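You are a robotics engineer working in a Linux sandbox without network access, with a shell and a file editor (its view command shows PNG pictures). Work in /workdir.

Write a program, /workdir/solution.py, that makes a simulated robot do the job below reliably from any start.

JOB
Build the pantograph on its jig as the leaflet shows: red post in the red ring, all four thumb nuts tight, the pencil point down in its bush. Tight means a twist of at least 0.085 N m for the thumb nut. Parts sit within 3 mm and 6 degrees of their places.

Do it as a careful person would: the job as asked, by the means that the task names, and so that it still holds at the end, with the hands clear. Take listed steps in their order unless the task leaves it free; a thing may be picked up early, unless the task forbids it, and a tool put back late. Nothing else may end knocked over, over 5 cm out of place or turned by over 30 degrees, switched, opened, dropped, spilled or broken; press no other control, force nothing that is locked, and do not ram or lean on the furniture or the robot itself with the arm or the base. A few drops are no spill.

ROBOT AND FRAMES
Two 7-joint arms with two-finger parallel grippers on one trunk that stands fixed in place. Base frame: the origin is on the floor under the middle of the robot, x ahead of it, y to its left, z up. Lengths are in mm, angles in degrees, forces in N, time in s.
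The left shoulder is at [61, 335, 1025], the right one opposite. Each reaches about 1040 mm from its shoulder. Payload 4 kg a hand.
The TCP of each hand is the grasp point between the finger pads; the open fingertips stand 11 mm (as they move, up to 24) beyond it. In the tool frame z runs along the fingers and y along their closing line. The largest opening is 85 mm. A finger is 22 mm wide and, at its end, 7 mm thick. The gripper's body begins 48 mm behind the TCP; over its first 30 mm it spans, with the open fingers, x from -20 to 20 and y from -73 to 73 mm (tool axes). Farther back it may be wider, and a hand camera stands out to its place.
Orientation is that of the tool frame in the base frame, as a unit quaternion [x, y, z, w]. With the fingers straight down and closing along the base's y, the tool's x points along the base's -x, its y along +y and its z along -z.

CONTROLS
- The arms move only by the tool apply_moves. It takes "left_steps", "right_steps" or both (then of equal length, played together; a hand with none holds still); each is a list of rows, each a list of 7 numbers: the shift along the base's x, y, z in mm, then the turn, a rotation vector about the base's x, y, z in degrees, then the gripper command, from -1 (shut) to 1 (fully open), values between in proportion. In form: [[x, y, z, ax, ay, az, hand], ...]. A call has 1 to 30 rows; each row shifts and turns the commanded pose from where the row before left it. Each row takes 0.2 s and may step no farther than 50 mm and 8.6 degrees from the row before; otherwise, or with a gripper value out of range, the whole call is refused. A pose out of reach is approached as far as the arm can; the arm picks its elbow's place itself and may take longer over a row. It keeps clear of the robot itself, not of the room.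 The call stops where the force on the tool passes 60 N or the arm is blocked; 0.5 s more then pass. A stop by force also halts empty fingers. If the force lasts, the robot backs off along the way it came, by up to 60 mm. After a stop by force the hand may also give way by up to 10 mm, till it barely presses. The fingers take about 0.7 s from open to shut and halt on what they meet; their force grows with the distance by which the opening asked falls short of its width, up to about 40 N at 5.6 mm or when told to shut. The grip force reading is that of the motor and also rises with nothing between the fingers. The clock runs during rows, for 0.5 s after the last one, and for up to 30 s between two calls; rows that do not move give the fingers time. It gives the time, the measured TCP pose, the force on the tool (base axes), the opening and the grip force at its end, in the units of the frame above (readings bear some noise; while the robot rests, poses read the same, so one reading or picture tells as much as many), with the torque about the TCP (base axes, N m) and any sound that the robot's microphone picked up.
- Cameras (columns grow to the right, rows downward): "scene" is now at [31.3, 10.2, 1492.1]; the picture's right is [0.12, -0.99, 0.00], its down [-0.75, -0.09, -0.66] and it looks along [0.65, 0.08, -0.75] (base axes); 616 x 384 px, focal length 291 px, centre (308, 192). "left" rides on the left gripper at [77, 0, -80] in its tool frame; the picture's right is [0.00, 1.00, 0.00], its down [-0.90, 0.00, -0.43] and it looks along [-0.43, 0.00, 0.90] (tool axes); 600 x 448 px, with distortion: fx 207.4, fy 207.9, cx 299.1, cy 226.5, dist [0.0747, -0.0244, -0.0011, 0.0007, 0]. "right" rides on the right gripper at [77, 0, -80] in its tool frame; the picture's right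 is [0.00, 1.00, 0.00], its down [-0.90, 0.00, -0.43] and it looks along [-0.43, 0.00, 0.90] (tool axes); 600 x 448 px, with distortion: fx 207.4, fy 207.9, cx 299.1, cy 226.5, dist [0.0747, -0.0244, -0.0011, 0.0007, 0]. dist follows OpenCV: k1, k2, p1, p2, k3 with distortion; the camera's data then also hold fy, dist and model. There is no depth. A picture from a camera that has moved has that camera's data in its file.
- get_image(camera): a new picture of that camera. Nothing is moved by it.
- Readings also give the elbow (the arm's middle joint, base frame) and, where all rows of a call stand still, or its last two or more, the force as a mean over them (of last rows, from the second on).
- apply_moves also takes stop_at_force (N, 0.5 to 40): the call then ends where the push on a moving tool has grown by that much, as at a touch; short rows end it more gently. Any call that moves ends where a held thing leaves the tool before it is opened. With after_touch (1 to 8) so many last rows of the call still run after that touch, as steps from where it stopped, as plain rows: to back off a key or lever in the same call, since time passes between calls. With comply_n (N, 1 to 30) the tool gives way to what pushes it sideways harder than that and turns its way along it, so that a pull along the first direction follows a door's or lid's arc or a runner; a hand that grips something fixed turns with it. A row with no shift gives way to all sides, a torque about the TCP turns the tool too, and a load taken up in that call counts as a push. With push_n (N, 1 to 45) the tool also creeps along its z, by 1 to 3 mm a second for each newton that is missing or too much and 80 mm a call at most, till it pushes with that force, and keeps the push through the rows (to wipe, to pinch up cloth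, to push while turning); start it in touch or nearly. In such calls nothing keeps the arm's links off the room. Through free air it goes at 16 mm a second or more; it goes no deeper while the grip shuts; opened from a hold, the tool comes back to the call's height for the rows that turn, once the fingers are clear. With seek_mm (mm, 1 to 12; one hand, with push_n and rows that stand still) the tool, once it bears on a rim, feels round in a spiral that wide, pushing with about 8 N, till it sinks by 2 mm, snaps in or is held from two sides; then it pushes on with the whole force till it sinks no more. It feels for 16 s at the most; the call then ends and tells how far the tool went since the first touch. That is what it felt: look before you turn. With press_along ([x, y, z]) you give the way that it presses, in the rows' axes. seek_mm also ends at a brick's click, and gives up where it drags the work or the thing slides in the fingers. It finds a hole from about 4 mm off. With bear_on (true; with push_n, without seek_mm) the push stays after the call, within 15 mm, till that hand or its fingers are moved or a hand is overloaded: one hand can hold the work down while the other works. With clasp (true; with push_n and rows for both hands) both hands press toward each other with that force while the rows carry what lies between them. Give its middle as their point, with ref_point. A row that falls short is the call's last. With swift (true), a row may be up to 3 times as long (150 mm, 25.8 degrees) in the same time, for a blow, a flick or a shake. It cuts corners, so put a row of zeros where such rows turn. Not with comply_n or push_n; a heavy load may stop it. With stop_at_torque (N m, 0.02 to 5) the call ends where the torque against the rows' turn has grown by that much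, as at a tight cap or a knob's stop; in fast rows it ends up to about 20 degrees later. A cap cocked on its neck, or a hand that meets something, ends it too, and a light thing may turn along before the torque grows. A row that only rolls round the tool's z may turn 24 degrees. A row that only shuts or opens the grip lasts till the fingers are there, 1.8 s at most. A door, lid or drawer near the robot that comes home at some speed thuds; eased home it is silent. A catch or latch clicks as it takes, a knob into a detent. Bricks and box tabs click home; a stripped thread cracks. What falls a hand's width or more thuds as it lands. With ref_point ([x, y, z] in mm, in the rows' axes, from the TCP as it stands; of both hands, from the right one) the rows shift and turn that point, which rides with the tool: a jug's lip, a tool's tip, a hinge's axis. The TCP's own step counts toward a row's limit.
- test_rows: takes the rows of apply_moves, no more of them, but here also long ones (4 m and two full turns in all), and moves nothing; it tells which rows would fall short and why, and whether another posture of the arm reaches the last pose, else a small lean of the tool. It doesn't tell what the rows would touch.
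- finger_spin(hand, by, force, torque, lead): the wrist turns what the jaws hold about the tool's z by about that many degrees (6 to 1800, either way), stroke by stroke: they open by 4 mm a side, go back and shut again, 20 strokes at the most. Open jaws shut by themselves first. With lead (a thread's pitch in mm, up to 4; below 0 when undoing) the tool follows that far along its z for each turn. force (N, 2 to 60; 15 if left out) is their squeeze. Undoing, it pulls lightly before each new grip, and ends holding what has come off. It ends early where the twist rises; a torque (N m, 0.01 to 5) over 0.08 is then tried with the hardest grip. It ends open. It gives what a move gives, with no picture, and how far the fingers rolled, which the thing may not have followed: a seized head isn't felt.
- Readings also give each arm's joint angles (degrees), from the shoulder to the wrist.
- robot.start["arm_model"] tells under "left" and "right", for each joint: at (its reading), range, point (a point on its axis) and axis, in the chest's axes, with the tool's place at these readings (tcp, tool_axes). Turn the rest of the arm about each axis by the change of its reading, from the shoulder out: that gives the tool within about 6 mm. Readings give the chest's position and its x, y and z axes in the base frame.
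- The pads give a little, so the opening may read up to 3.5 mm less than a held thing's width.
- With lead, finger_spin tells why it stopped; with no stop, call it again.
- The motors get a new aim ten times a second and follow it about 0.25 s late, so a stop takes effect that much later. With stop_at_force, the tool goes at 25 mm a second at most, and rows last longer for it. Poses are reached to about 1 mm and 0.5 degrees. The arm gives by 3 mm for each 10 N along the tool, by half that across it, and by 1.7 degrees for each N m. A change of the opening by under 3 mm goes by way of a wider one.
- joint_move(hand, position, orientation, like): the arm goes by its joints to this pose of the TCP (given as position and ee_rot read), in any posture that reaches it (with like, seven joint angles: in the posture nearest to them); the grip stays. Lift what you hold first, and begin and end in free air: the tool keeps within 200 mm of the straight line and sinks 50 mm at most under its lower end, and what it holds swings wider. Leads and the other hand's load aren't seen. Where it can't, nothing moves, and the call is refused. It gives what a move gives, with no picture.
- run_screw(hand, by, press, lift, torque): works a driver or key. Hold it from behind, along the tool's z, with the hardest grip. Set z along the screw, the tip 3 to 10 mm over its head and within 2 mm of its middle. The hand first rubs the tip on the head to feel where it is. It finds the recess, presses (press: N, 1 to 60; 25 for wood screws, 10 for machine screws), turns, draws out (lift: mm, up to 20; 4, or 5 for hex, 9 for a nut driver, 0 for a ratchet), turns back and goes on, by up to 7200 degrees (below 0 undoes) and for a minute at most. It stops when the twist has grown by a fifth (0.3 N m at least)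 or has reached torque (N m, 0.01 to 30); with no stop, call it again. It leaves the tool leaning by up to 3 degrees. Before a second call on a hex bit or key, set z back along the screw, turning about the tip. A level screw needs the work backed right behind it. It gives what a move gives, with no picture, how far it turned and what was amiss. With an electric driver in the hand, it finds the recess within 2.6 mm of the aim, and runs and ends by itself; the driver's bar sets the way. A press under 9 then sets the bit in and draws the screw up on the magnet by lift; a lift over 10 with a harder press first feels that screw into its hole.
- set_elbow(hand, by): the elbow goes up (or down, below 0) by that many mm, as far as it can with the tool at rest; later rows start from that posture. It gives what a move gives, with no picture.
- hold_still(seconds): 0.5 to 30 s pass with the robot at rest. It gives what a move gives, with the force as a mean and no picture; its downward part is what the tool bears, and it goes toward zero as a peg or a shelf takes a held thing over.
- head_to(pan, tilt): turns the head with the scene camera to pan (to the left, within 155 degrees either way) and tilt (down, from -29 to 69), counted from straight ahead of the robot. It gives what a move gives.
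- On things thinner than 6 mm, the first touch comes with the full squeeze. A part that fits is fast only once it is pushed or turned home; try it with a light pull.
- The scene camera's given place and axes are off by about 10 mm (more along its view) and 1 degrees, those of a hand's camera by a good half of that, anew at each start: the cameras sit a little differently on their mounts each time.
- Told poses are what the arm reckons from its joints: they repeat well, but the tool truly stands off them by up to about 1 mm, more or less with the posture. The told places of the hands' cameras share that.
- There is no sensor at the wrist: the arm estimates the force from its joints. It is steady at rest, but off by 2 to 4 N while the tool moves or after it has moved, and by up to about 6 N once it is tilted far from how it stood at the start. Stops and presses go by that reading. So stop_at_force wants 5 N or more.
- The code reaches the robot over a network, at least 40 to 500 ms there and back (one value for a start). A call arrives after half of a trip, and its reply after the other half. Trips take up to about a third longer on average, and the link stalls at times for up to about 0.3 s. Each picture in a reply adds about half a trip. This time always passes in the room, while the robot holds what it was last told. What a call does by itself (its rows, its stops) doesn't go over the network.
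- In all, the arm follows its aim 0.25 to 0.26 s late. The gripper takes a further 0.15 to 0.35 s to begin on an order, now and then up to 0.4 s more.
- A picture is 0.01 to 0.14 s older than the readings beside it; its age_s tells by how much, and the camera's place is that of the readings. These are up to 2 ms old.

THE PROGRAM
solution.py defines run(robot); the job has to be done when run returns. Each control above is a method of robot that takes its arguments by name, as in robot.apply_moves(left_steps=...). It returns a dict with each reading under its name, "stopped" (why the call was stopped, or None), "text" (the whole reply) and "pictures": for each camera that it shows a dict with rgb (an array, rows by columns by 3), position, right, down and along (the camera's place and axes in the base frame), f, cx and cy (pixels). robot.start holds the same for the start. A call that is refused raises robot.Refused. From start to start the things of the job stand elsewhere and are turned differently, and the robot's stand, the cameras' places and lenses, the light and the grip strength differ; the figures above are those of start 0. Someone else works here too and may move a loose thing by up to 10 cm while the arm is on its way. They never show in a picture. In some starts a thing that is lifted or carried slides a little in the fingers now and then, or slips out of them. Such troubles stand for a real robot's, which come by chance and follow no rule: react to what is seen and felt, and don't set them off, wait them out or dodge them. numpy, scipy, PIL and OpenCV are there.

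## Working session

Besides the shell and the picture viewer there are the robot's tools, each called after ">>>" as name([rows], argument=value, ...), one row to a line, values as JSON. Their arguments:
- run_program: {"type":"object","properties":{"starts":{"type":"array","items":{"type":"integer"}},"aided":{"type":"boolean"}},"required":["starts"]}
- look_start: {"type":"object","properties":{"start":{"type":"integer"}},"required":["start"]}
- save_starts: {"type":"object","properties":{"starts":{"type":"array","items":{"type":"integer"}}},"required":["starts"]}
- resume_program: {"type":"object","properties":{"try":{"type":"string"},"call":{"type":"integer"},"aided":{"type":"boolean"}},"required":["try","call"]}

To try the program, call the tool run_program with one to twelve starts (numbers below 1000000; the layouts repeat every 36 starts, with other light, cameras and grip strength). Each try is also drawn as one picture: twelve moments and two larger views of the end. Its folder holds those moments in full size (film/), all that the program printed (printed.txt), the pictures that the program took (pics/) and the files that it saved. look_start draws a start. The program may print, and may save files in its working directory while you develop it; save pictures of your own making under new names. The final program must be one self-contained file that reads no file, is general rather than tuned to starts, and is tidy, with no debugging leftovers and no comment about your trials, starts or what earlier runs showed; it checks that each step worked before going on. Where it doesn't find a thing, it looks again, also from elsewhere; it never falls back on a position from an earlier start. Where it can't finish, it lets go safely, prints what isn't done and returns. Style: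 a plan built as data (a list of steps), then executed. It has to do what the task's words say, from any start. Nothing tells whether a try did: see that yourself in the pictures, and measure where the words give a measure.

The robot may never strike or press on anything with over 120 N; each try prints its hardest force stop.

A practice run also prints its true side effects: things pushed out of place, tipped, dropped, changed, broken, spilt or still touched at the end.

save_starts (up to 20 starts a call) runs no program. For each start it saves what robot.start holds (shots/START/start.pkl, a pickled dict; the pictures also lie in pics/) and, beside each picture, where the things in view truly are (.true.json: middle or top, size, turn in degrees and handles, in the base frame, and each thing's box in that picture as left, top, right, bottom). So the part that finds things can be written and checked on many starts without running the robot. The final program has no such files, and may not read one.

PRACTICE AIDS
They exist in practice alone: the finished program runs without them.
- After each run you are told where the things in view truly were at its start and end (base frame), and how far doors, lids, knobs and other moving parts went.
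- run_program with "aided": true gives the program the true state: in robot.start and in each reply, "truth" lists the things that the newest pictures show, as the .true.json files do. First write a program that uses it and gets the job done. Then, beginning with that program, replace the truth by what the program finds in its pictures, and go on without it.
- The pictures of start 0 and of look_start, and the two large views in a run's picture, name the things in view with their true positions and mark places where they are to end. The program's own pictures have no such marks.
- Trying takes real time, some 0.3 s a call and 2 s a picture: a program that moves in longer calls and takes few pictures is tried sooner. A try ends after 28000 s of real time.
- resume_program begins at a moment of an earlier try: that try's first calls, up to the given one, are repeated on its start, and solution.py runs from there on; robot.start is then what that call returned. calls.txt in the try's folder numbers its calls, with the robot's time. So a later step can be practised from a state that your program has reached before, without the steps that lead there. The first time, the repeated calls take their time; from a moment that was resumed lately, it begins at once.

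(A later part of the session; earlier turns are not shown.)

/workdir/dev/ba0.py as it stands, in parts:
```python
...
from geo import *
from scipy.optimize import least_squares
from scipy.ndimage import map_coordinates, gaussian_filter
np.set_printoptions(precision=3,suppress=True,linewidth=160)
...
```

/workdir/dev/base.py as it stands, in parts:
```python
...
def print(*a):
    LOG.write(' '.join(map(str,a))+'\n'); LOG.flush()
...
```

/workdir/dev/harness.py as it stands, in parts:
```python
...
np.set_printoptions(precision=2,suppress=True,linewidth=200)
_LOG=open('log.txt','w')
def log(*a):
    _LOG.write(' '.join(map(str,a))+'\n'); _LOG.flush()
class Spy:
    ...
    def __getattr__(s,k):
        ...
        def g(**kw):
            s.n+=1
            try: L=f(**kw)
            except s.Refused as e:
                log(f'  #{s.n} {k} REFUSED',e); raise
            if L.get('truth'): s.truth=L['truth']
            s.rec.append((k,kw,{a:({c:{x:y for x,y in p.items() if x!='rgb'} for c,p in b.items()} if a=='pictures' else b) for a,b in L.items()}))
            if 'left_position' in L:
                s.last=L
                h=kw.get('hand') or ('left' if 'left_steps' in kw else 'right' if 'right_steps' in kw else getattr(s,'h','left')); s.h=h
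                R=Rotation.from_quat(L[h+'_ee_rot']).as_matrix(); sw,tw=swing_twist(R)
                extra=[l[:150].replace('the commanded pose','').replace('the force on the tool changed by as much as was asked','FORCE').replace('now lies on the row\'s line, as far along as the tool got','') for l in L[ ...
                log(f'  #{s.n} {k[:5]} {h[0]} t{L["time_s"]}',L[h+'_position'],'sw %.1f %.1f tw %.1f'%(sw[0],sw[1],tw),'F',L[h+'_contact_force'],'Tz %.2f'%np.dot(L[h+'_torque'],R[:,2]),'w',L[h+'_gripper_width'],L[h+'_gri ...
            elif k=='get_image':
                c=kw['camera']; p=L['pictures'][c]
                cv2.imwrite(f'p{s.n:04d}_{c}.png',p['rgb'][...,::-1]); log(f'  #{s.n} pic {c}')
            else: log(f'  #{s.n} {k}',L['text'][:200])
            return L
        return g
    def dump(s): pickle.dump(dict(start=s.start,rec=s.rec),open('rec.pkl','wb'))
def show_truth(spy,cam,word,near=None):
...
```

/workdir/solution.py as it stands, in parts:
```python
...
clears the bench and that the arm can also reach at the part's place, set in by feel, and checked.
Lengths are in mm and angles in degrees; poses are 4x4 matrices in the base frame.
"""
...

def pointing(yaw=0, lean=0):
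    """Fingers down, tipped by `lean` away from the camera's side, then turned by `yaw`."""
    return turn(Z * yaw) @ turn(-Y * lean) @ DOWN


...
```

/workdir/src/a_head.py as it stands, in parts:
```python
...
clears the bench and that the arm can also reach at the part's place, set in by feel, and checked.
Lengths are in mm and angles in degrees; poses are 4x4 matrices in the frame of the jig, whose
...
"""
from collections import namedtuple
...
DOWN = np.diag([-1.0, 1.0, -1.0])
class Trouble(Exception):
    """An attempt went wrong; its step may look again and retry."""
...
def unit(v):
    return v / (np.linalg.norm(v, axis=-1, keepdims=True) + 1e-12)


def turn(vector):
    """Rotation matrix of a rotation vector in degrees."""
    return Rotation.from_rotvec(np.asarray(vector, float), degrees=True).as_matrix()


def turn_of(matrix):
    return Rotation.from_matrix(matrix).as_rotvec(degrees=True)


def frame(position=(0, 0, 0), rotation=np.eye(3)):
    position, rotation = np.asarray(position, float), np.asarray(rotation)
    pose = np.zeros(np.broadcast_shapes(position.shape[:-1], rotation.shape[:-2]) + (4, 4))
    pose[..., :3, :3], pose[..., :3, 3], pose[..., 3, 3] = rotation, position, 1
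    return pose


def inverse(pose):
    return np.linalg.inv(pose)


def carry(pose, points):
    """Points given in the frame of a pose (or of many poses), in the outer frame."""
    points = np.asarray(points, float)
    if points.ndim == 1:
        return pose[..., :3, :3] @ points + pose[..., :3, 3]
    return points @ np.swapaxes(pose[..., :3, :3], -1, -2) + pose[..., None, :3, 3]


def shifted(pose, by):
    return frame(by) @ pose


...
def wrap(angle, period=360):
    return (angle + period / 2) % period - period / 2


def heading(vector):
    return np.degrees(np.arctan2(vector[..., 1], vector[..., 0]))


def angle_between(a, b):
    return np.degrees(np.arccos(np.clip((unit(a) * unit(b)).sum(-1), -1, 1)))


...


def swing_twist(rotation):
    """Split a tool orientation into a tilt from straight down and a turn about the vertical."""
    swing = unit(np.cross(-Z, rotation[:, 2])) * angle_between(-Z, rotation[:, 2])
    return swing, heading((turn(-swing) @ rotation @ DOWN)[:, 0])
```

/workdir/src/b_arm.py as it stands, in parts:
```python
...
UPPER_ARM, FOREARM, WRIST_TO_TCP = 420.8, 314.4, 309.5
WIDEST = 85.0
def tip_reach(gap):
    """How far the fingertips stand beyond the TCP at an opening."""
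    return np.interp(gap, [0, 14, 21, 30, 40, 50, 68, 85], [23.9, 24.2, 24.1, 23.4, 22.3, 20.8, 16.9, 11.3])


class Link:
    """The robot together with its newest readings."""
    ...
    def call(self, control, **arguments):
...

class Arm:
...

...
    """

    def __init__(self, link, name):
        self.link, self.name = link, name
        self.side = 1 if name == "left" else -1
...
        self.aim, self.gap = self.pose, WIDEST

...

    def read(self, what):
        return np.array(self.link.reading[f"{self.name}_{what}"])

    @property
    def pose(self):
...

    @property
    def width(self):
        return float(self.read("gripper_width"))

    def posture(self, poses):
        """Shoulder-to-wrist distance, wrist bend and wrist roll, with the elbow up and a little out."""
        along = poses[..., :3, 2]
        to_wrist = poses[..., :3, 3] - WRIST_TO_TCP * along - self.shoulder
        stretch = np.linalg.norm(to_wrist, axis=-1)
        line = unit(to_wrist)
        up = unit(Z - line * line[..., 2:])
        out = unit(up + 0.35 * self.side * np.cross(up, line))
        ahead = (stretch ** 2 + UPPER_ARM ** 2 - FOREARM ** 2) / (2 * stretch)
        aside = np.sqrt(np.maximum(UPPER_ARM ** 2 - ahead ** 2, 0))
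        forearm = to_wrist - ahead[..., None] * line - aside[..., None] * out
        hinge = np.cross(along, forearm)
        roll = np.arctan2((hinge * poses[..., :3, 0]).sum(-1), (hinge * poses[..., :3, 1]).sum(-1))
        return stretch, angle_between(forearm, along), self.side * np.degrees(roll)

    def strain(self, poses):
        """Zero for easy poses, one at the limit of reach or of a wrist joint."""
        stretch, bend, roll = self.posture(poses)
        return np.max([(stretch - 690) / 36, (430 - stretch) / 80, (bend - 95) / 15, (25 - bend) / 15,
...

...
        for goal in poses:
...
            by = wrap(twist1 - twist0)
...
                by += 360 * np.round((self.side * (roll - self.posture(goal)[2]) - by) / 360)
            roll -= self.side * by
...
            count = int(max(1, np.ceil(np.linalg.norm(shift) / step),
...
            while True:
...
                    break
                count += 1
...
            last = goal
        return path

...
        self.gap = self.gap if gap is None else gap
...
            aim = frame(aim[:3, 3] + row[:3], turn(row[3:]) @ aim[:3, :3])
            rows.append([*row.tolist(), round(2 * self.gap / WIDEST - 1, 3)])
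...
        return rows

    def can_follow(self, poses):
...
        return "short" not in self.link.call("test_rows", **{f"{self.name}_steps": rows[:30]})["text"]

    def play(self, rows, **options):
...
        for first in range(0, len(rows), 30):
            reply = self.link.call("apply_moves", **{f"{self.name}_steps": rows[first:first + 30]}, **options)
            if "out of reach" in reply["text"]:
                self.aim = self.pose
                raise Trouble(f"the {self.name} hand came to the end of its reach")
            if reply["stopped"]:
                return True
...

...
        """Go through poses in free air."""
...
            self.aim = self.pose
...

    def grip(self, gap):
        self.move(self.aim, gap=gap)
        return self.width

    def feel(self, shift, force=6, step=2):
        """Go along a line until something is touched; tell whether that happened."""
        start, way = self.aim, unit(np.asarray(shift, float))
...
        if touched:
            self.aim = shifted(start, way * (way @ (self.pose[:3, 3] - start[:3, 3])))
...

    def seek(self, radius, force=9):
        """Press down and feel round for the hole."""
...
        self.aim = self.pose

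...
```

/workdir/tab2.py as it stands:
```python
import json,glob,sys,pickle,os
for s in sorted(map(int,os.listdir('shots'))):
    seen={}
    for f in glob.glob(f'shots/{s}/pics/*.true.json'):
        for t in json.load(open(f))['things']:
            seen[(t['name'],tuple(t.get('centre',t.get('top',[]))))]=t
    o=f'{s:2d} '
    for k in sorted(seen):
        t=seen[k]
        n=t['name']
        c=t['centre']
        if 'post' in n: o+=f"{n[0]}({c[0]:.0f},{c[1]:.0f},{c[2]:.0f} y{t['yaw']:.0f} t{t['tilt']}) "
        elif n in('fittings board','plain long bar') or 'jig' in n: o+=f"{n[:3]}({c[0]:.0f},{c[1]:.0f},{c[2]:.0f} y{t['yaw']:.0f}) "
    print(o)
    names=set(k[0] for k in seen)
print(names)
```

```bash
cd /workdir && python3 - <<'E'
import re
s=open('src/b_arm.py').read()
head=s[:s.index('class Arm:')]
new='''class Arm:
    """One arm: its commanded pose (aim), its opening (gap), its camera and what it can reach.

    Its poses are given in the frame `origin`, which becomes the jig's frame as this arm measures it.
    """

    def __init__(self, link, name):
        self.link, self.name = link, name
        self.side = 1 if name == "left" else -1
        start = link.robot.start
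        self.shoulder = np.add(start["chest position"], [*start["arm_model"][name]["point"][0][:2], 0])
        self.origin, self.camera_error, self.white = np.eye(4), np.eye(4), np.ones(3)
        self.aim, self.gap = self.pose, WIDEST

    def move_origin(self, pose):
        self.origin = self.origin @ pose
        self.aim, self.shoulder = inverse(pose) @ self.aim, carry(inverse(pose), self.shoulder)

    def read(self, what):
        return np.array(self.link.reading[f"{self.name}_{what}"])

    @property
    def pose(self):
        return inverse(self.origin) @ frame(self.read("position"), Rotation.from_quat(self.read("ee_rot")).as_matrix())

    @property
    def width(self):
        return float(self.read("gripper_width"))

    def posture(self, poses):
        """Shoulder-to-wrist distance, wrist bend and wrist roll, with the elbow up and a little out."""
        along = poses[..., :3, 2]
        to_wrist = poses[..., :3, 3] - WRIST_TO_TCP * along - self.shoulder
        stretch = np.linalg.norm(to_wrist, axis=-1)
        line = unit(to_wrist)
        up = unit(Z - line * line[..., 2:])
        out = unit(up + 0.35 * self.side * np.cross(up, line))
        ahead = (stretch ** 2 + UPPER_ARM ** 2 - FOREARM ** 2) / (2 * stretch)
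        aside = np.sqrt(np.maximum(UPPER_ARM ** 2 - ahead ** 2, 0))
        forearm = to_wrist - ahead[..., None] * line - aside[..., None] * out
        hinge = np.cross(along, forearm)
        roll = np.arctan2((hinge * poses[..., :3, 0]).sum(-1), (hinge * poses[..., :3, 1]).sum(-1))
        return stretch, angle_between(forearm, along), self.side * np.degrees(roll)

    def strain(self, poses):
        """Zero for easy poses, one at the limit of reach or of a wrist joint."""
        stretch, bend, roll = self.posture(poses)
        return np.max([(stretch - 690) / 36, (430 - stretch) / 80, (bend - 95) / 15, (25 - bend) / 15,
                       (abs(roll) - 140) / 25, 0 * roll], axis=0)

    def path(self, poses, step=45, turn_step=8.4):
        """Small steps through the poses, turning the way that the wrist's range allows."""
        path, last, roll = [], self.aim, self.read("joint angles")[6]
        for goal in poses:
            (swing0, twist0), (swing1, twist1) = swing_twist(last[:3, :3]), swing_twist(goal[:3, :3])
            by = wrap(twist1 - twist0)
            if abs(by) > 30:
                by += 360 * np.round((self.side * (roll - self.posture(goal)[2]) - by) / 360)
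            roll -= self.side * by
            shift, swing = goal[:3, 3] - last[:3, 3], swing1 - swing0
            count = int(max(1, np.ceil(np.linalg.norm(shift) / step),
                            np.ceil((abs(by) + np.linalg.norm(swing)) / turn_step / 1.5)))
            while True:
                shares = np.arange(count + 1)[:, None] / count
                turns = turn(swing0 + shares * swing) @ turn(Z * (twist0 + shares * by)) @ DOWN
                if np.linalg.norm(turn_of(turns[1:] @ turns[:-1].transpose(0, 2, 1)), axis=1).max() <= turn_step:
                    break
                count += 1
            path.extend(frame(last[:3, 3] + shares * shift, turns)[1:])
            last = goal
        return path

    def rows(self, path, gap=None):
        """One row for each pose of a path; the aim follows the rows as they are rounded."""
        self.gap = self.gap if gap is None else gap
        rows, aim = [], self.origin @ self.aim
        for pose in path:
            pose = self.origin @ pose
            row = np.round([*(pose[:3, 3] - aim[:3, 3]), *turn_of(pose[:3, :3] @ aim[:3, :3].T)], 1)
            aim = frame(aim[:3, 3] + row[:3], turn(row[3:]) @ aim[:3, :3])
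            rows.append([*row.tolist(), round(2 * self.gap / WIDEST - 1, 3)])
        self.aim = inverse(self.origin) @ aim
        return rows

    def can_follow(self, poses):
        aim = self.aim
        rows, self.aim = self.rows(self.path(poses, step=300, turn_step=60)), aim
        return "short" not in self.link.call("test_rows", **{f"{self.name}_steps": rows[:30]})["text"]

    def play(self, rows, **options):
        """Play rows; tell whether they were stopped."""
        for first in range(0, len(rows), 30):
            reply = self.link.call("apply_moves", **{f"{self.name}_steps": rows[first:first + 30]}, **options)
            if "out of reach" in reply["text"]:
                self.aim = self.pose
                raise Trouble(f"the {self.name} hand came to the end of its reach")
            if reply["stopped"]:
                return True
        return False

    def move(self, *poses, gap=None, step=45, rest=0):
        """Go through poses in free air."""
        if self.play(self.rows(self.path([*poses, *[poses[-1]] * rest], step), gap)):
            self.aim = self.pose
            raise Trouble(f"the {self.name} hand was stopped: {self.link.reading['stopped']}")

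    def grip(self, gap):
        self.move(self.aim, gap=gap)
        return self.width

    def feel(self, shift, force=6, step=2):
        """Go along a line until something is touched; tell whether that happened."""
        start, way = self.aim, unit(np.asarray(shift, float))
        touched = self.play(self.rows(self.path([shifted(start, shift)], step)), stop_at_force=force)
        if touched:
            self.aim = shifted(start, way * (way @ (self.pose[:3, 3] - start[:3, 3])))
        return touched

    def seek(self, radius, force=9):
        """Press down and feel round for the hole."""
        self.play(self.rows([self.aim] * 2), push_n=force, seek_mm=radius, press_along=[0, 0, -1])
        self.aim = self.pose

    def look(self):
        return View(self, self.link.call("get_image", camera=self.name)["pictures"][self.name])


'''
open('src/b_arm.py','w').write(head+new)
h=open('src/a_head.py').read()
h=h.replace('''def pointing(yaw=0, lean=0):
    """Fingers down, tipped by `lean` away from the camera's side, then turned by `yaw`."""
    return turn(Z * yaw) @ turn(-Y * lean) @ DOWN
''','''def pointing(toward=0, lean=0, roll=0):
    """Fingers down, tipped by `lean` toward a heading; at a roll of 180 the camera is on the upper side."""
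    return turn(Z * toward) @ turn(-Y * lean) @ DOWN @ turn(Z * roll)
''').replace('poses are 4x4 matrices in the base frame.','poses are 4x4 matrices in the frame of the jig, whose\norigin is the middle of the red ring, with x toward the far pocket and z up.').replace('from scipy.optimize import least_squares\n','')
open('src/a_head.py','w').write(h)
E
cat > src/c_shape.py <<'E'
# ---------------------------------------------------------------- shapes

class Solid:
    """A convex body between a lower and an upper outline: its face planes and points along its edges."""

    def __init__(self, low, high, spacing=3):
        next_low, next_high = np.roll(low, -1, axis=0), np.roll(high, -1, axis=0)
        sides = unit(np.cross(next_low + next_high - low - high, high - low))
        up = np.tile(Z, (len(low), 1))
        self.normals = np.vstack([sides, -Z, Z])
        self.offsets = np.r_[(sides * low).sum(1), -low[0, 2], high[0, 2]]
        starts = np.vstack([low, high, low])
        spans = np.vstack([next_low, next_high, high]) - starts
        counts = np.ceil(np.linalg.norm(spans, axis=1) / spacing).astype(int)
        edge = np.repeat(np.arange(len(starts)), counts)
        shares = np.concatenate([(np.arange(count) + 0.5) / count for count in counts])
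        self.corners = np.vstack([low, high])
        self.points, self.tangents = starts[edge] + shares[:, None] * spans[edge], unit(spans)[edge]
        self.faces = np.stack([np.vstack([sides] * 3), np.vstack([-up, up, np.roll(sides, 1, axis=0)])], 1)[edge]

    def crossed(self, eye, rays):
        """Which lines from an eye pass through the body."""
        speed = rays @ self.normals.T
        reach = (self.offsets - self.normals @ eye) / np.where(speed == 0, 1e-9, speed)
        return np.where(speed < 0, reach, 0).max(1) < np.where(speed >= 0, reach, np.inf).min(1)


def level(outline, z):
    return np.c_[outline, np.full(len(outline), float(z))]


def rectangle(x, y):
    return np.array([[x[0], y[0]], [x[1], y[0]], [x[1], y[1]], [x[0], y[1]]], float)


def circle(count):
    angles = np.arange(count) * 2 * np.pi / count
    return np.c_[np.cos(angles), np.sin(angles)]


def box(x, y, z, spacing=3):
    return Solid(level(rectangle(x, y), z[0]), level(rectangle(x, y), z[1]), spacing)


def cone(radii, z, at=(0, 0), sides=16, spacing=3):
    return Solid(*(level(circle(sides) * radius + at, height) for radius, height in zip(radii, z)), spacing)


def slab(length):
    """A bar with rounded corners."""
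    arcs = circle(16)[np.arange(4)[:, None] * 4 + np.arange(5) - 16] * 7
    middles = np.array([[1, 1], [-1, 1], [-1, -1], [1, -1]]) * [length / 2 - 7, 3]
    outline = (arcs + middles[:, None]).reshape(-1, 2)
    return Solid(level(outline, 0), level(outline, BAR_THICKNESS), 5)


class Shape:
    """A body made of solids; `tone` names the picture channel in which it is bright."""

    def __init__(self, *solids, tone=None):
        self.solids, self.tone = solids, tone
        self.points, self.tangents, self.faces, self.corners = (
            np.concatenate([getattr(solid, name) for solid in solids])
            for name in ("points", "tangents", "faces", "corners"))
        self.cloud = np.vstack([self.points, self.corners])
        self.middle = (self.corners.min(0) + self.corners.max(0)) / 2
        self.radius = np.linalg.norm(self.corners - self.middle, axis=1).max()

    def distance(self, points):
        """About how far each point is outside the body."""
        return np.min([(points @ solid.normals.T - solid.offsets).max(-1) for solid in self.solids], axis=0)

    def contours(self, eye):
        """The outline seen from an eye: tone, points, tangents and outward directions."""
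        facing = np.einsum("nfk,nk->nf", self.faces, eye - self.points) > 0
        rim = facing[:, 0] != facing[:, 1]
        points, tangents = self.points[rim], self.tangents[rim]
        outward = unit(np.cross(tangents, points - eye))
        outward *= np.sign((outward * self.faces[rim].sum(1)).sum(1))[:, None]
        free = ~np.any([solid.crossed(eye, points + outward - eye) for solid in self.solids], axis=0)
        return [(self.tone, points[free], tangents[free], outward[free])]


class JigMarks:
    """What shows on the jig's top: its rim, the pockets and the red ring."""

    middle = np.array([85.0, 0, 0])

    def __init__(self):
        ring = level(circle(20), 0)
        self.lines = [("light", *self.square_rims([box(*JIG_TOP, (-1, 0), 18)])),
                      ("dark", *self.square_rims([box((x - POCKET, x + POCKET), (y - POCKET, y + POCKET), (-1, 0), 5)
                                                  for x, y in JOINTS.values()])),
                      ("red", np.vstack([ring * 14.45, ring * 11.45]), np.vstack([np.cross(Z, ring)] * 2),
                       np.vstack([ring, -ring]))]

    @staticmethod
    def square_rims(solids):
        shape = Shape(*solids)
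        top = shape.points[:, 2] == 0
        return shape.points[top], shape.tangents[top], shape.faces[top, 0]

    def contours(self, eye):
        return self.lines


@lru_cache(maxsize=None)
def hand_shape(gap):
    """The gripper at an opening, in the tool frame: fingers first, then body, camera and wrist."""
    tip, solids = tip_reach(gap), []
    for side in (1, -1):
        def across(inner, outer):
            return sorted((side * inner, side * outer))
        half = gap / 2
        solids += [box((-11, 11), across(half, half + 7.5), (tip - 38, tip)),
                   box((-8, 8), across(half + 7, half + 13), (tip - 38, tip - 4), 5),
                   Solid(level(rectangle((-20, 20), across(10, 66 + gap / 10)), -70),
                         level(rectangle((-16, 16), across(half + 2, half + 31)), tip - 38), 10)]
    return Shape(*solids, box((-20, 20), (-30, 30), (-70, -47), 15), box((-20, 20), (-72, 72), (-98, -70), 15),
                 cone((46, 38), (-330, -88), sides=10, spacing=40), box((-58, -36), (-20, 20), (-126, -80), 15),
                 Solid(level(rectangle((65, 104), (-24, 24)), -120), level(rectangle((70, 96), (-24, 24)), -78), 15),
                 box((0, 94), (-46, 46), (-190, -135), 25))


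# ---------------------------------------------------------------- the kit and its bench

TABLE = -18.0
JIG_TOP = (-24, 193.6), (-130, 130)
JOINTS = {"ring": (0, 0), "left": (84.8, 53), "right": (84.8, -53), "far": (169.6, 0)}
PIVOT, BUSH = (0, 106), (0, -106)
POCKET = 7.42
BAR_THICKNESS = 6.0

JIG_MARKS = JigMarks()

E
sed -i 's/^from collections import namedtuple/from collections import namedtuple\nfrom functools import cached_property, lru_cache/' src/a_head.py
cat > src/d_view.py <<'E'
# ---------------------------------------------------------------- pictures

CAMERA = frame([77, 0, -80], turn(-Y * 25.5) @ turn(Z * 90))
TONES = {"light": (0.5, 0.5, 0), "dark": (-0.3, -0.5, -0.2), "red": (1, -1, 0), "wood": (1, -0.3, -0.4),
         "yellow": (0.3, 0.7, -1)}

Fit = namedtuple("Fit", "pose score count camera_error")


class View:
    """A picture of a hand camera."""

    def __init__(self, arm, picture):
        self.arm, self.picture, self.gap, self.tones = arm, picture, arm.width, {}
        axes = Rotation.from_matrix(np.transpose([picture[name] for name in ("right", "down", "along")]))
        self.told = frame(picture["position"], axes.as_matrix())

    @property
    def pose(self):
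        return inverse(self.arm.origin) @ self.told @ self.arm.camera_error

    def project(self, points, camera=None):
        """Pixels of points; those that the lens cannot show land far outside."""
        camera, lens = self.pose if camera is None else camera, self.picture
        x, y, depth = np.moveaxis((points - camera[:3, 3]) @ camera[:3, :3], -1, 0)
        x, y = x / np.maximum(depth, 1), y / np.maximum(depth, 1)
        k1, k2, p1, p2, k3 = lens["dist"]
        r2 = x * x + y * y
        scale = 1 + r2 * (k1 + r2 * (k2 + r2 * k3))
        pixels = np.stack([lens["cx"] - 0.5 + lens["f"] * (x * scale + 2 * p1 * x * y + p2 * (r2 + 2 * x * x)),
                           lens["cy"] - 0.5 + lens["fy"] * (y * scale + 2 * p2 * x * y + p1 * (r2 + 2 * y * y))], -1)
        return np.where(((depth < 1) | (r2 > 3.2))[..., None], -1e3, pixels)

    @cached_property
    def unhidden(self):
        """Where the picture is not covered by the hand itself."""
        mask = np.zeros(self.picture["rgb"].shape[:2], np.uint8)
        mask[4:-4, 4:-4] = 1
        for solid in hand_shape(round(self.gap)).solids[:8]:
            pixels = self.project(np.vstack([solid.corners, solid.points]), CAMERA @ self.arm.camera_error)
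            if (pixels[:, 0] > -999).any():
                cv2.fillConvexPoly(mask, cv2.convexHull(pixels[pixels[:, 0] > -999].round().astype(np.int32)), 0)
        return cv2.erode(mask, np.ones((5, 5), np.uint8))

    def shows(self, pixels):
        return sample(self.unhidden, pixels, cv2.INTER_NEAREST) > 0

    def tone(self, name):
        if name not in self.tones:
            self.tones[name] = (self.picture["rgb"] / self.arm.white @ TONES[name]).astype(np.float32)
        return self.tones[name]

    def edges(self, tone, pixels, normals, reach):
        """How far along each normal the tone falls most steeply, and by how much it falls there."""
        steps = np.arange(-reach - 1.5, reach + 1.6, 0.25)
        line = pixels[:, None] + normals[:, None] * steps[:, None]
        beside = normals[:, None, ::-1] * [1, -1]
        profile = sum(sample(self.tone(tone), line + beside * k) for k in (-1, 0, 1)) / 3
        fall, steps = profile[:, :-6] - profile[:, 6:], steps[3:-3]
        best = np.argmax(fall * (1 - 0.4 * (steps / (reach + 1)) ** 2), axis=1)
        peak = fall[np.arange(len(fall)), best]
        weights = np.maximum(fall - peak[:, None] / 2, 0) * (abs(steps - steps[best, None]) < 1.3)
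        return (weights * steps).sum(1) / (weights.sum(1) + 1e-9), peak

    def from_above(self, low, high, z, pixel=1.0):
        """The picture laid flat on a level plane, which of it is valid, and each pixel's place."""
        places = np.stack(np.meshgrid(*(np.arange(a, b, pixel) for a, b in zip(low, high)), [z], indexing="ij"), -1)
        pixels = self.project(places[:, :, 0])
        return sample(self.picture["rgb"], pixels) / self.arm.white, self.shows(pixels), places[:, :, 0]


def sample(image, pixels, method=cv2.INTER_LINEAR):
    found = cv2.remap(image, np.atleast_3d(pixels[None] if pixels.ndim == 2 else pixels).astype(np.float32), None, method)
    return found[0] if pixels.ndim == 2 else found


def nudge(vector):
    return frame(vector[:3], turn(vector[3:]))


def fit(model, pose, views, slack, reaches=(6, 4, 3, 2, 1.5), axes=np.eye(3), camera_slack=1e-4):
    """Move a model till its contours lie on the pictures' edges.

    `slack` is how far it may be from `pose`, along and about `axes`; `camera_slack` is the same for the camera on
    its mount. The score is the share of the contour in view that lies on an edge.
    """
    stiffness = np.r_[slack, np.broadcast_to(camera_slack, 6)] ** -2.0
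    hinge = frame(carry(pose, model.middle), axes)
    cameras, change = [view.pose for view in views], np.zeros(12)
    for reach in reaches:
        moved = hinge @ nudge(change[:6]) @ inverse(hinge) @ pose
        slopes, misses, falls = [np.zeros((0, 12))], [[]], [[]]
        for view, camera in zip(views, cameras):
            camera = camera @ nudge(change[6:])
            for tone, points, tangents, outward in model.contours(carry(inverse(moved), camera[:3, 3])):
                points, tangents, outward = carry(moved, points), tangents @ moved[:3, :3].T, outward @ moved[:3, :3].T
                pixels = view.project(points + np.vstack([0 * X, X, Y, Z])[:, None] / 10, camera)
                seen = view.shows(pixels[0]) & (pixels[..., 0].min(0) > 0) if len(points) else []
                if not np.any(seen):
                    continue
                points, motion = points[seen], (pixels[1:] - pixels[0])[:, seen] * 10
                normals = unit(np.einsum("knp,nk->np", motion, tangents[seen])[:, ::-1] * [1, -1])
                normals *= np.sign(np.einsum("knp,nk,np->n", motion, outward[seen], normals))[:, None]
                miss, fall = view.edges(tone, pixels[0, seen], normals, reach)
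                pull = np.einsum("knp,np->nk", motion, normals)
                slopes.append(np.hstack([
                    pull @ axes, np.radians(np.cross(points - carry(moved, model.middle), pull)) @ axes,
                    -pull @ camera[:3, :3], -np.radians(np.cross(points - camera[:3, 3], pull)) @ camera[:3, :3]]))
                misses.append(miss)
                falls.append(fall)
        slopes, misses, falls = np.vstack(slopes), np.concatenate(misses), np.concatenate(falls)
        trust, step = np.clip((falls - 4) / 12, 0, 1), np.zeros(12)
        for scale in (reach / 2, reach / 3, reach / 4):
            weighted = slopes.T * trust / (1 + ((misses - slopes @ step) / scale) ** 2) / scale ** 2 / 4
            step = np.linalg.solve(weighted @ slopes + np.diag(stiffness), weighted @ misses - stiffness * change)
        change += step
    score = (trust * np.exp(-((misses - slopes @ step) / 0.9) ** 2)).sum() / max(len(misses), 12)
    return Fit(hinge @ nudge(change[:6]) @ inverse(hinge) @ pose, score, len(misses), nudge(change[6:]))


def blobs(mask, places, areas):
    """Middle, heading and length of the patches of a mask whose area in square mm is in a range."""
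    labels, found = ndimage.label(mask)[0], []
    pixel_area = (places[1, 1] - places[0, 0])[:2].prod()
    for number, window in enumerate(ndimage.find_objects(labels), 1):
        points = places[window][labels[window] == number]
        if areas[0] <= len(points) * pixel_area <= areas[1]:
            spread, directions = np.linalg.eigh(np.cov(points[:, :2].T))
            found.append((points.mean(0), heading(directions[:, 1]), np.sqrt(12 * spread[1])))
    return found


E
cat > src/e_calib.py <<'E'
# ---------------------------------------------------------------- finding the jig

SIGHT_LINE = turn(-Y * 15) @ Z
JIG_HEIGHT = 753.0
JIG_LOOKOUTS = [(640, 50), (560, 200), (560, -120), (720, 50)]
CALIBRATION_VIEWS = [(15, 180, 280), (15, 100, 200), (30, 60, 230), (40, 180, 200), (15, 260, 200), (8, 300, 240)]


def viewpoint(arm, target, distance, lean=15, roll=180):
    """A pose from which the camera sees a point clear of the fingers, leaning more where the reach needs it."""
    toward = heading(target - arm.shoulder)
    rotations = np.array([pointing(toward, lean + extra, roll) for extra in range(0, 41, 4)])
    poses = frame(target - rotations @ (CAMERA[:3, 3] + distance * SIGHT_LINE), rotations)
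    return poses[np.argmin(arm.strain(poses) + np.linspace(0, 0.5, len(poses)))]


def park(arm):
    arm.move(inverse(arm.origin) @ frame([400, 400 * arm.side, 1000], pointing(0, 0, 180 + 60 * arm.side)))


def find_jig(arm):
    """Look down from one place after another till a red patch proves to be the jig's ring."""
    for x, y in JIG_LOOKOUTS:
        arm.move(viewpoint(arm, np.array([x, y, JIG_HEIGHT]), 340), rest=1)
        view = arm.look()
        best = jig_in(view, x, y)
        if best and best.score > 0.55:
            return best.pose
    raise Trouble("the jig is not to be seen")


def jig_in(view, x, y):
    colours, valid, places = view.from_above((x - 250, y - 350), (x + 200, y + 350), JIG_HEIGHT, 1.5)
    redness = np.log((colours[..., 0] + 15) / (colours[..., 1] + 15))
    redness = ndimage.gaussian_filter(redness, 0.7) - ndimage.median_filter(redness, 21)
    fits = [fit(JIG_MARKS, frame(middle, turn(Z * yaw)), [view], (10, 10, 10, 1, 1, 6), (10, 7, 5, 3, 2, 2))
            for middle, _, _ in blobs(ndimage.binary_fill_holes(valid & (redness > 0.12)), places, (250, 1500))
            for yaw in range(-16, 17, 8)]
    best = max(fits, key=lambda found: found.score * (found.count > 80), default=None)
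    return best and best._replace(pose=upright(best.pose))


def upright(pose):
    return frame(pose[:3, 3], turn(Z * heading(pose[:3, 0])))


def calibrate(arm):
    """Find the camera's error and the jig's frame from several views, and the jig's height by a touch."""
    views = []
    for lean, roll, distance in CALIBRATION_VIEWS:
        arm.move(viewpoint(arm, JIG_MARKS.middle, distance, lean, roll), gap=WIDEST, rest=2)
        views.append(arm.look())
    adjust(arm, views, 8, (16, 12, 9, 6, 4, 3, 2, 2))
    spot = np.array([15, 45 * arm.side, tip_reach(0)])
    arm.move(*(frame(spot + Z * height, pointing(0, 0, 180)) for height in (70, 7)), gap=0, rest=1)
    if not arm.feel(-Z * 17, step=1.5):
        raise Trouble("the jig's top was not felt")
    arm.move_origin(frame(Z * (arm.pose[2, 3] - tip_reach(0))))
    arm.move(shifted(arm.aim, Z * 100), gap=WIDEST)
    if adjust(arm, views, 0.05, (4, 3, 2, 1.5, 1.5)) < 0.6:
        raise Trouble(f"the {arm.name} camera's pictures of the jig do not agree")
    return views


def adjust(arm, views, height_slack, reaches):
    found = fit(JIG_MARKS, np.eye(4), views, (10, 10, height_slack, 1e-3, 1e-3, 3), reaches,
                camera_slack=(6, 6, 6, 1, 1, 1))
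    arm.move_origin(upright(found.pose))
    arm.camera_error = arm.camera_error @ found.camera_error
    return found.score


E
cat > dev/off.py <<'E'
"""offline helpers: exec the src files"""
import glob, pickle, sys, os, time
exec(''.join(open(f).read() for f in sorted(glob.glob('/workdir/src/*.py'))))
np.set_printoptions(precision=2,suppress=True,linewidth=180)
def load(f): return pickle.load(open(f,'rb'))
def save(n,im): cv2.imwrite(n,np.clip(im,0,255).astype('uint8')[...,::-1])
def grid(ims,n):
    ims=list(ims)
    while len(ims)%n: ims.append(ims[0]*0)
    return np.vstack([np.hstack(ims[i:i+n]) for i in range(0,len(ims),n)])
class FakeRobot:
    class Refused(Exception): pass
    def __init__(s,start): s.start=start
def arms_of(start):
    link=Link(FakeRobot(start)); return {h:Arm(link,h) for h in ('left','right')}
def vec(p): return np.r_[p[:3,3],turn_of(p[:3,:3])]
def overlay(view,items,centre=None,half=60,zoom=4):
    im=view.picture['rgb']
    c=np.array([300,224]) if centre is None else view.project(np.array(centre,float)).round().astype(int)
    hx,hy=(300,224) if centre is None else (half,half)
    M=np.array([[zoom,0,-zoom*(c[0]-hx)],[0,zoom,-zoom*(c[1]-hy)]],float)
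    im=cv2.warpAffine(im,M,(2*hx*zoom,2*hy*zoom),flags=cv2.INTER_CUBIC)
    for model,pose in items:
        for tone,pts,_,_ in model.contours(carry(inverse(pose),view.pose[:3,3])):
            if not len(pts): continue
            px=view.project(carry(pose,pts)); ok=view.shows(px)
            for p,o in zip(px@M[:,:2].T+M[:,2],ok): cv2.circle(im,tuple(p.round().astype(int)),1 if zoom>2 else 0,(0,255,255) if o else (255,0,255),-1)
    return im
E
cat > dev/t6.py <<'E'
exec(open('/workdir/dev/off.py').read())
A=arms_of(load('shots/0/start.pkl'))
ims=[]
for h in ('left','right'):
    a=A[h]; vs=[View(a,load(f'runs/006_start0/{h}{k:02d}.pkl')) for k in range(15)]
    print((inverse(a.pose)@View(a,a.link.robot.start['pictures'][h]).told-CAMERA)[:3].round(3).ravel())
    t=time.time(); b=jig_in(vs[0],640,50); print(vec(b.pose),b.score,b.count,time.time()-t)
    a.move_origin(b.pose); t=time.time()
    print(adjust(a,vs,8,(16,12,9,6,4,3,2,2)),vec(a.origin),vec(a.camera_error),time.time()-t)
    a.move_origin(frame(Z*(753-a.origin[2,3])))
    print(adjust(a,vs,.05,(4,3,2,1.5,1.5)),vec(a.origin),vec(a.camera_error))
    x=np.load(f'dev/{h[0]}1.npy'); print(x[:3],x[13:16],np.degrees(x[16:19]))
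    v=View(a,a.link.robot.start['pictures'][h]); im=overlay(vs[3],[(JIG_MARKS,np.eye(4))],zoom=1); im[vs[3].unhidden==0,0]=120; ims.append(im)
for k,g in ((8,30),(11,14)):
    r=load('runs/011_start0/rec.pkl')['rec']; p=dict(r[k-1][2]['pictures']['left']); p['rgb']=cv2.imread(f'runs/011_start0/p{k:04d}_left.png')[...,::-1].copy()
    v=View(A['left'],p); v.gap=g; im=p['rgb'].copy(); im[v.unhidden==0,0]=120; ims.append(im)
save('m.png',grid(ims,2))
E
python3 dev/t6.py
```

```text
[-0.  -0.   0.  -0.7 -0.  -0.   0.  -0.4 -0.   0.   0.   0. ]
[594.47  77.6  753.92   0.     0.    -0.44] 0.9419465329786593 142 0.4884486198425293
0.8991121618610554 [599.94  70.89 753.02   0.     0.     0.03] [-4.82  2.09  2.09 -0.63 -0.2  -0.66] 0.347550630569458
0.9009448950333431 [599.95  70.89 753.     0.     0.     0.03] [-4.82  2.08  2.11 -0.63 -0.2  -0.66]
[600.17  70.99 753.25] [-4.82  2.26  2.33] [-0.66 -0.19 -0.66]
[-0.  -0.   0.   0.  -0.  -0.   0.   0.5 -0.   0.   0.   0.4]
[598.84  75.67 755.1    0.     0.     0.31] 0.9454543556424895 140 0.5840892791748047
0.9110725301087746 [599.63  71.64 752.67   0.     0.     0.01] [-3.64 -0.08  3.03  0.19 -0.15  0.28] 0.4213681221008301
0.9081553163391494 [599.62  71.6  752.95   0.     0.     0.02] [-3.64  0.07  2.8   0.2  -0.15  0.27]
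[599.64  71.65 752.77] [-3.69 -0.12  3.03] [ 0.15 -0.13  0.27]
```

View /workdir/m.png

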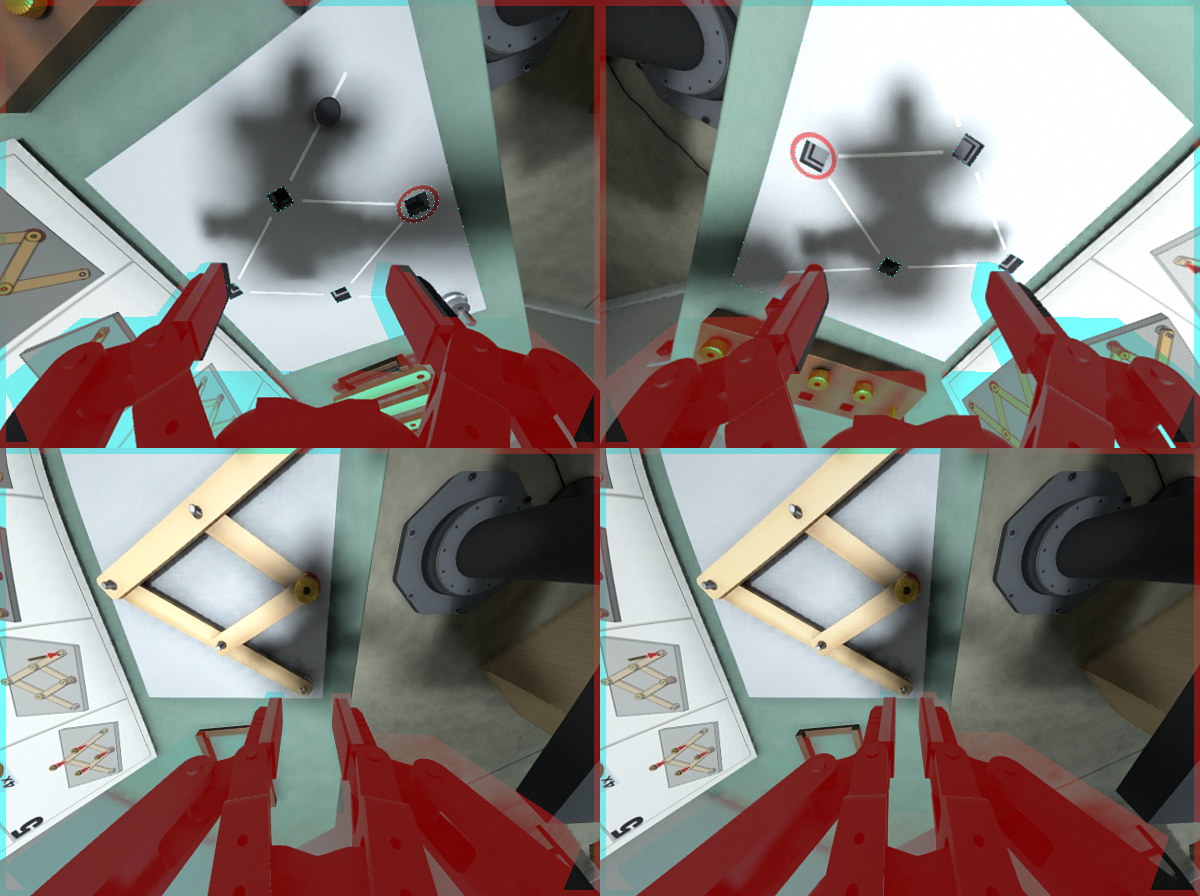

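```bash
cd /workdir && cat > dev/t7.py <<'E'
exec(open('/workdir/dev/off.py').read())
for run in ('011','012','013'):
    r=load(f'runs/{run}_start0/rec.pkl')['rec']; last=None; out={'left':[],'right':[]}
    for k,kw,L in r:
        if 'left_position' in L: last=L
        elif k=='get_image':
            h=kw['camera']; p=L['pictures'][h]
            T=frame(last[h+'_position'],Rotation.from_quat(last[h+'_ee_rot']).as_matrix())
            C=frame(p['position'],Rotation.from_matrix(np.transpose([p[n] for n in('right','down','along')])).as_matrix())
            out[h].append(vec(inverse(T)@C@inverse(CAMERA)))
    for h,o in out.items():
        if o: print(run,h,len(o),np.mean(o,0),np.std(o,0))
for s in range(6):
    st=load(f'shots/{s}/start.pkl'); A=arms_of(st)
    print(s,*[vec(inverse(a.pose)@View(a,st['pictures'][h]).told@inverse(CAMERA)) for h,a in A.items()])
E
python3 dev/t7.py; python3 tab2.py 2>/dev/null | cut -c1-200 | head -40
```

```text
011 left 12 [ 0.48 -0.13  0.11 -0.05 -0.03  0.04] [0.26 0.44 0.14 0.05 0.04 0.03]
011 right 7 [ 0.28 -0.18  0.63  0.03 -0.01  0.12] [0.04 0.   0.04 0.   0.   0.  ]
012 left 10 [ 0.51 -0.35  0.24 -0.07 -0.02  0.01] [0.15 0.12 0.13 0.05 0.05 0.05]
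013 left 6 [ 0.32  0.29  0.27  0.01 -0.05  0.06] [0.27 0.2  0.49 0.05 0.05 0.03]
013 right 16 [0.25 0.05 0.03 0.02 0.02 0.1 ] [0.27 0.41 0.31 0.06 0.07 0.1 ]
0 [-0.57 -0.4   0.12 -0.01  0.09  0.01] [ 0.04  0.53  0.44 -0.03  0.03  0.01]
1 [-0.09  0.69  0.   -0.01  0.08  0.01] [ 0.2  -0.25  0.   -0.02  0.04 -0.01]
2 [-0.29  0.77 -0.08  0.02 -0.13 -0.  ] [ 0.23 -0.25  0.14 -0.02 -0.08 -0.02]
3 [ 0.54 -0.32 -0.06 -0.08 -0.05 -0.01] [-0.44 -0.25  0.07  0.   -0.06  0.01]
4 [ 0.53  0.8   0.22 -0.04  0.09 -0.11] [ 0.21  0.13  0.1   0.02  0.08 -0.08]
5 [ 0.06  0.89  0.06 -0.07 -0.1   0.01] [ 0.3  -0.23 -0.3  -0.06 -0.03  0.05]
 0 b(618,-70,758 y-61 t0) b(697,-283,758 y-75 t0) b(814,-196,758 y-178 t0) fit(685,-158,748 y-89) pla(696,370,752 y-173) r(617,-266,742 y-170 t90) 
 1 b(614,-241,758 y36 t0) b(616,-68,758 y150 t0) b(743,-263,758 y-20 t0) fit(694,-136,748 y-90) pla(704,366,752 y175) r(690,-207,742 y-20 t90) 
 2 b(571,2,758 y52 t0) b(734,-162,758 y163 t0) b(765,-195,758 y-78 t0) fit(694,-65,748 y-90) pla(697,445,752 y-179) r(545,-199,742 y80 t90) 
 3 b(677,-78,752 y169 t48) b(686,-239,758 y175 t0) b(738,-289,758 y-128 t0) fit(686,-133,748 y-96) pla(696,388,752 y-173) r(613,-292,742 y-171 t90) 
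 4 b(555,-279,758 y-3 t0) b(666,-252,758 y-7 t0) b(704,-226,758 y40 t0) fit(624,-136,748 y-90) pla(615,362,752 y-167) r(758,-260,742 y-169 t90) 
 5 b(630,-121,758 y-120 t0) b(702,-175,758 y-58 t0) b(727,-140,758 y-103 t0) fit(624,-65,748 y-90) pla(627,443,752 y160) r(644,-168,742 y23 t90) 
 6 b(621,117,758 y-54 t0) b(685,-353,742 y-86 t90) b(743,-437,758 y-3 t0) fit(694,-277,748 y-90) pla(672,242,752 y-164) r(699,-363,746 y-38 t83) 
 7 b(557,128,758 y-161 t0) b(657,-166,758 y123 t0) b(756,-199,758 y-94 t0) fit(691,-72,748 y-96) pla(698,455,752 y-169) r(557,-146,742 y124 t90) 
 8 b(678,-41,758 y-111 t0) b(747,-177,758 y132 t0) b(775,-196,758 y65 t0) fit(659,-100,748 y-90) pla(654,408,752 y160) r(612,-230,742 y160 t90) 
 9 b(568,-221,758 y25 t0) b(654,-259,758 y-58 t0) b(697,-240,758 y-137 t0) fit(694,-136,748 y-90) pla(685,373,752 y163) r(682,-70,749 y64 t57) 
10 b(569,-275,758 y171 t0) b(656,-361,758 y88 t0) b(682,-322,758 y-158 t0) fit(624,-206,748 y-90) pla(628,317,752 y-174) r(484,45,742 y-23 t90) 
11 b(571,-67,758 y124 t0) b(600,-216,758 y64 t0) b(679,-290,758 y-152 t0) fit(691,-141,748 y-91) pla(685,370,752 y178) r(736,-236,742 y-164 t90) 
12 b(493,-80,758 y-73 t0) b(527,-290,758 y-176 t0) b(586,-302,758 y-130 t0) fit(624,-206,748 y-90) pla(623,311,752 y-165) r(706,-267,742 y74 t90) 
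13 b(551,-11,758 y-131 t0) b(574,-235,758 y-59 t0) b(812,-248,758 y116 t0) fit(688,-137,748 y-95) pla(684,339,752 y-180) r(551,-205,742 y145 t90) 
14 b(559,-60,758 y-68 t0) b(565,-3,758 y-87 t0) b(649,-272,758 y-116 t0) fit(694,-136,748 y-90) pla(679,365,752 y-170) r(703,-213,742 y50 t90) 
15 b(532,-26,758 y-136 t0) b(616,-215,742 y33 t90) b(722,-254,758 y107 t0) fit(659,-100,748 y-90) pla(649,375,752 y-180) r(569,-228,742 y-2 t90) 
16 b(546,-215,758 y-91 t0) b(595,-273,758 y43 t0) b(800,-228,758 y-130 t0) fit(694,-136,748 y-90) pla(667,355,752 y-158) r(760,-228,742 y148 t90) 
17 b(508,248,758 y-4 t0) b(682,-239,758 y111 t0) b(734,-249,758 y121 t0) fit(624,-136,748 y-90) pla(623,362,752 y177) r(764,-155,742 y-64 t90) 
18 b(530,-82,758 y96 t0) b(550,-313,758 y-3 t0) b(618,-299,758 y30 t0) fit(678,-207,748 y-96) pla(649,304,752 y-180) r(686,-280,742 y-41 t90) 
19 b(574,-279,758 y102 t0) b(575,-88,758 y30 t0) b(594,-260,742 y114 t90) pla(681,384,752 y-158) r(552,-226,742 y86 t90) 
20 b(513,-131,742 y130 t90) b(523,-186,758 y82 t0) b(784,-256,758 y134 t0) fit(659,-171,748 y-90) pla(659,340,752 y-172) r(722,-285,742 y-84 t90) 
21 b(558,-222,758 y150 t0) b(582,-337,758 y19 t0) b(805,-316,758 y-121 t0) fit(695,-206,748 y-90) pla(688,290,752 y-175) r(597,-291,742 y-113 t90) 
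22 b(627,-269,758 y-170 t0) b(735,-228,758 y81 t0) b(804,-193,758 y132 t0) fit(690,-132,748 y-93) pla(691,353,752 y-171) r(567,-68,742 y-179 t90) 
23 b(561,-86,758 y35 t0) b(631,-249,758 y147 t0) b(733,-274,758 y-173 t0) fit(694,-162,748 y-108) pla(701,384,752 y-169) r(809,-264,742 y174 t90) 
24 b(592,-176,758 y108 t0) b(666,-389,758 y-162 t0) b(838,-333,758 y-3 t0) fit(730,-242,748 y-90) pla(727,266,752 y172) r(626,-347,742 y-71 t90) 
25 b(550,-103,758 y0 t0) b(621,-323,758 y88 t0) b(762,-226,758 y40 t0) fit(655,-178,748 y-86) pla(663,340,752 y-178) r(744,-272,742 y74 t90) 
26 b(556,-1,758 y129 t0) b(571,-260,758 y128 t0) b(802,-215,758 y-77 t0) fit(683,-129,748 y-96) pla(676,366,752 y-158) r(610,-227,742 y154 t90) 
27 b(728,-180,758 y-127 t0) b(776,-189,758 y-72 t0) b(807,-150,758 y49 t0) fit(683,-62,748 y-92) pla(706,452,752 y167) r(573,-167,742 y-20 t90) 
28 b(536,35,742 y-13 t90) b(631,-294,758 y-41 t0) b(749,-223,758 y-155 t0) pla(684,339,752 y-180) r(558,-239,742 y46 t90) 
29 b(560,-64,758 y-126 t0) b(795,-207,758 y82 t0) b(821,-240,758 y-19 t0) fit(689,-140,748 y-85) pla(680,379,752 y-161) r(566,-220,742 y16 t90) 
30 b(546,-24,758 y-81 t0) b(617,-355,758 y91 t0) b(684,-319,758 y-21 t0) fit(695,-206,748 y-90) pla(698,292,752 y-171) r(555,-95,742 y48 t90) 
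31 b(486,-27,758 y-48 t0) b(492,46,758 y87 t0) b(639,-226,758 y-23 t0) fit(624,-136,748 y-90) pla(631,380,752 y-161) r(546,-235,742 y-7 t90) 
32 b(729,-71,758 y-42 t0) b(734,-291,758 y-62 t0) b(830,-233,758 y-67 t0) fit(694,-136,748 y-90) pla(697,380,752 y-163) r(592,-257,742 y121 t90) 
33 b(559,16,758 y15 t0) b(568,-286,758 y111 t0) b(663,-271,758 y-103 t0) fit(690,-124,748 y-96) pla(687,364,752 y172) r(595,-187,742 y-53 t90) 
34 b(488,184,758 y-145 t0) b(494,6,758 y-3 t0) b(571,-228,758 y-123 t0) fit(624,-136,748 y-90) pla(624,364,752 y-172) r(705,-283,742 y-70 t90) 
35 b(489,-40,758 y-130 t0) b(568,-262,758 y13 t0) b(705,-245,758 y90 t0) fit(624,-136,748 y-90) pla(624,388,752 y-165) r(610,-249,742 y153 t90) 
36 b(618,-70,758 y-61 t0) b(697,-283,758 y-75 t0) b(814,-196,758 y-178 t0) fit(685,-158,748 y-89) pla(696,370,752 y-173) r(617,-266,742 y-170 t90) 
39 b(677,-78,752 y169 t48) b(686,-239,758 y175 t0) b(738,-289,758 y-128 t0) fit(686,-133,748 y-96) pla(696,388,752 y-173) r(613,-292,742 y-171 t90) 
42 b(621,117,758 y-54 t0) b(686,-352,742 y-86 t90) b(743,-437,758 y-3 t0) fit(695,-277,748 y-90) pla(672,243,752 y-163) r(699,-362,746 y-38 t83) 
72 b(618,-70,758 y-61 t0) b(697,-283,758 y-75 t0) b(814,-196,758 y-178 t0) fit(685,-158,748 y-89) pla(696,370,752 y-173) r(617,-266,742 y-170 t90) 
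```

```bash
cd /workdir && cat > dev/exp4.py <<'E'
def run(robot):
    link=Link(robot); L=Arm(link,'left'); R=Arm(link,'right')
    park(R)
    jig=find_jig(L); L.move_origin(jig); R.move_origin(jig)
    for arm,st in ((L,[(-20,100),(90,200),(90,330)]),(R,[(-20,-40),(10,-190),(30,-330),(160,-290),(150,-190)])):
        calibrate(arm); log('CAL',arm.name,arm.origin[:3,3],heading(arm.origin[:3,0]),arm.camera_error[:3,3],turn_of(arm.camera_error[:3,:3]))
        for x,y in st:
            arm.move(viewpoint(arm,np.array([x,y,TABLE]),250),rest=2); arm.look()
        if arm is L:
            park(L); R.move_origin(inverse(R.origin)@L.origin)
    SPY.extra={a.name:(a.origin,a.camera_error) for a in (L,R)}
    print('real',time.time()-T0)
E
python3 - <<'E'
s=open('/workdir/dev/harness.py').read()
s=s.replace("_LOG=open","T0=time.time()\n_LOG=open").replace("t{L[\"time_s\"]}'","t{L[\"time_s\"]} T{time.time()-T0:.0f}'").replace("rec=s.rec)","rec=s.rec,extra=s.extra)").replace("s.n=0;","s.n=0; s.extra=None;")
open('/workdir/dev/harness.py','w').write(s)
E
cat src/*.py dev/exp4.py dev/harness.py > solution.py
```

```text
(no output)
```

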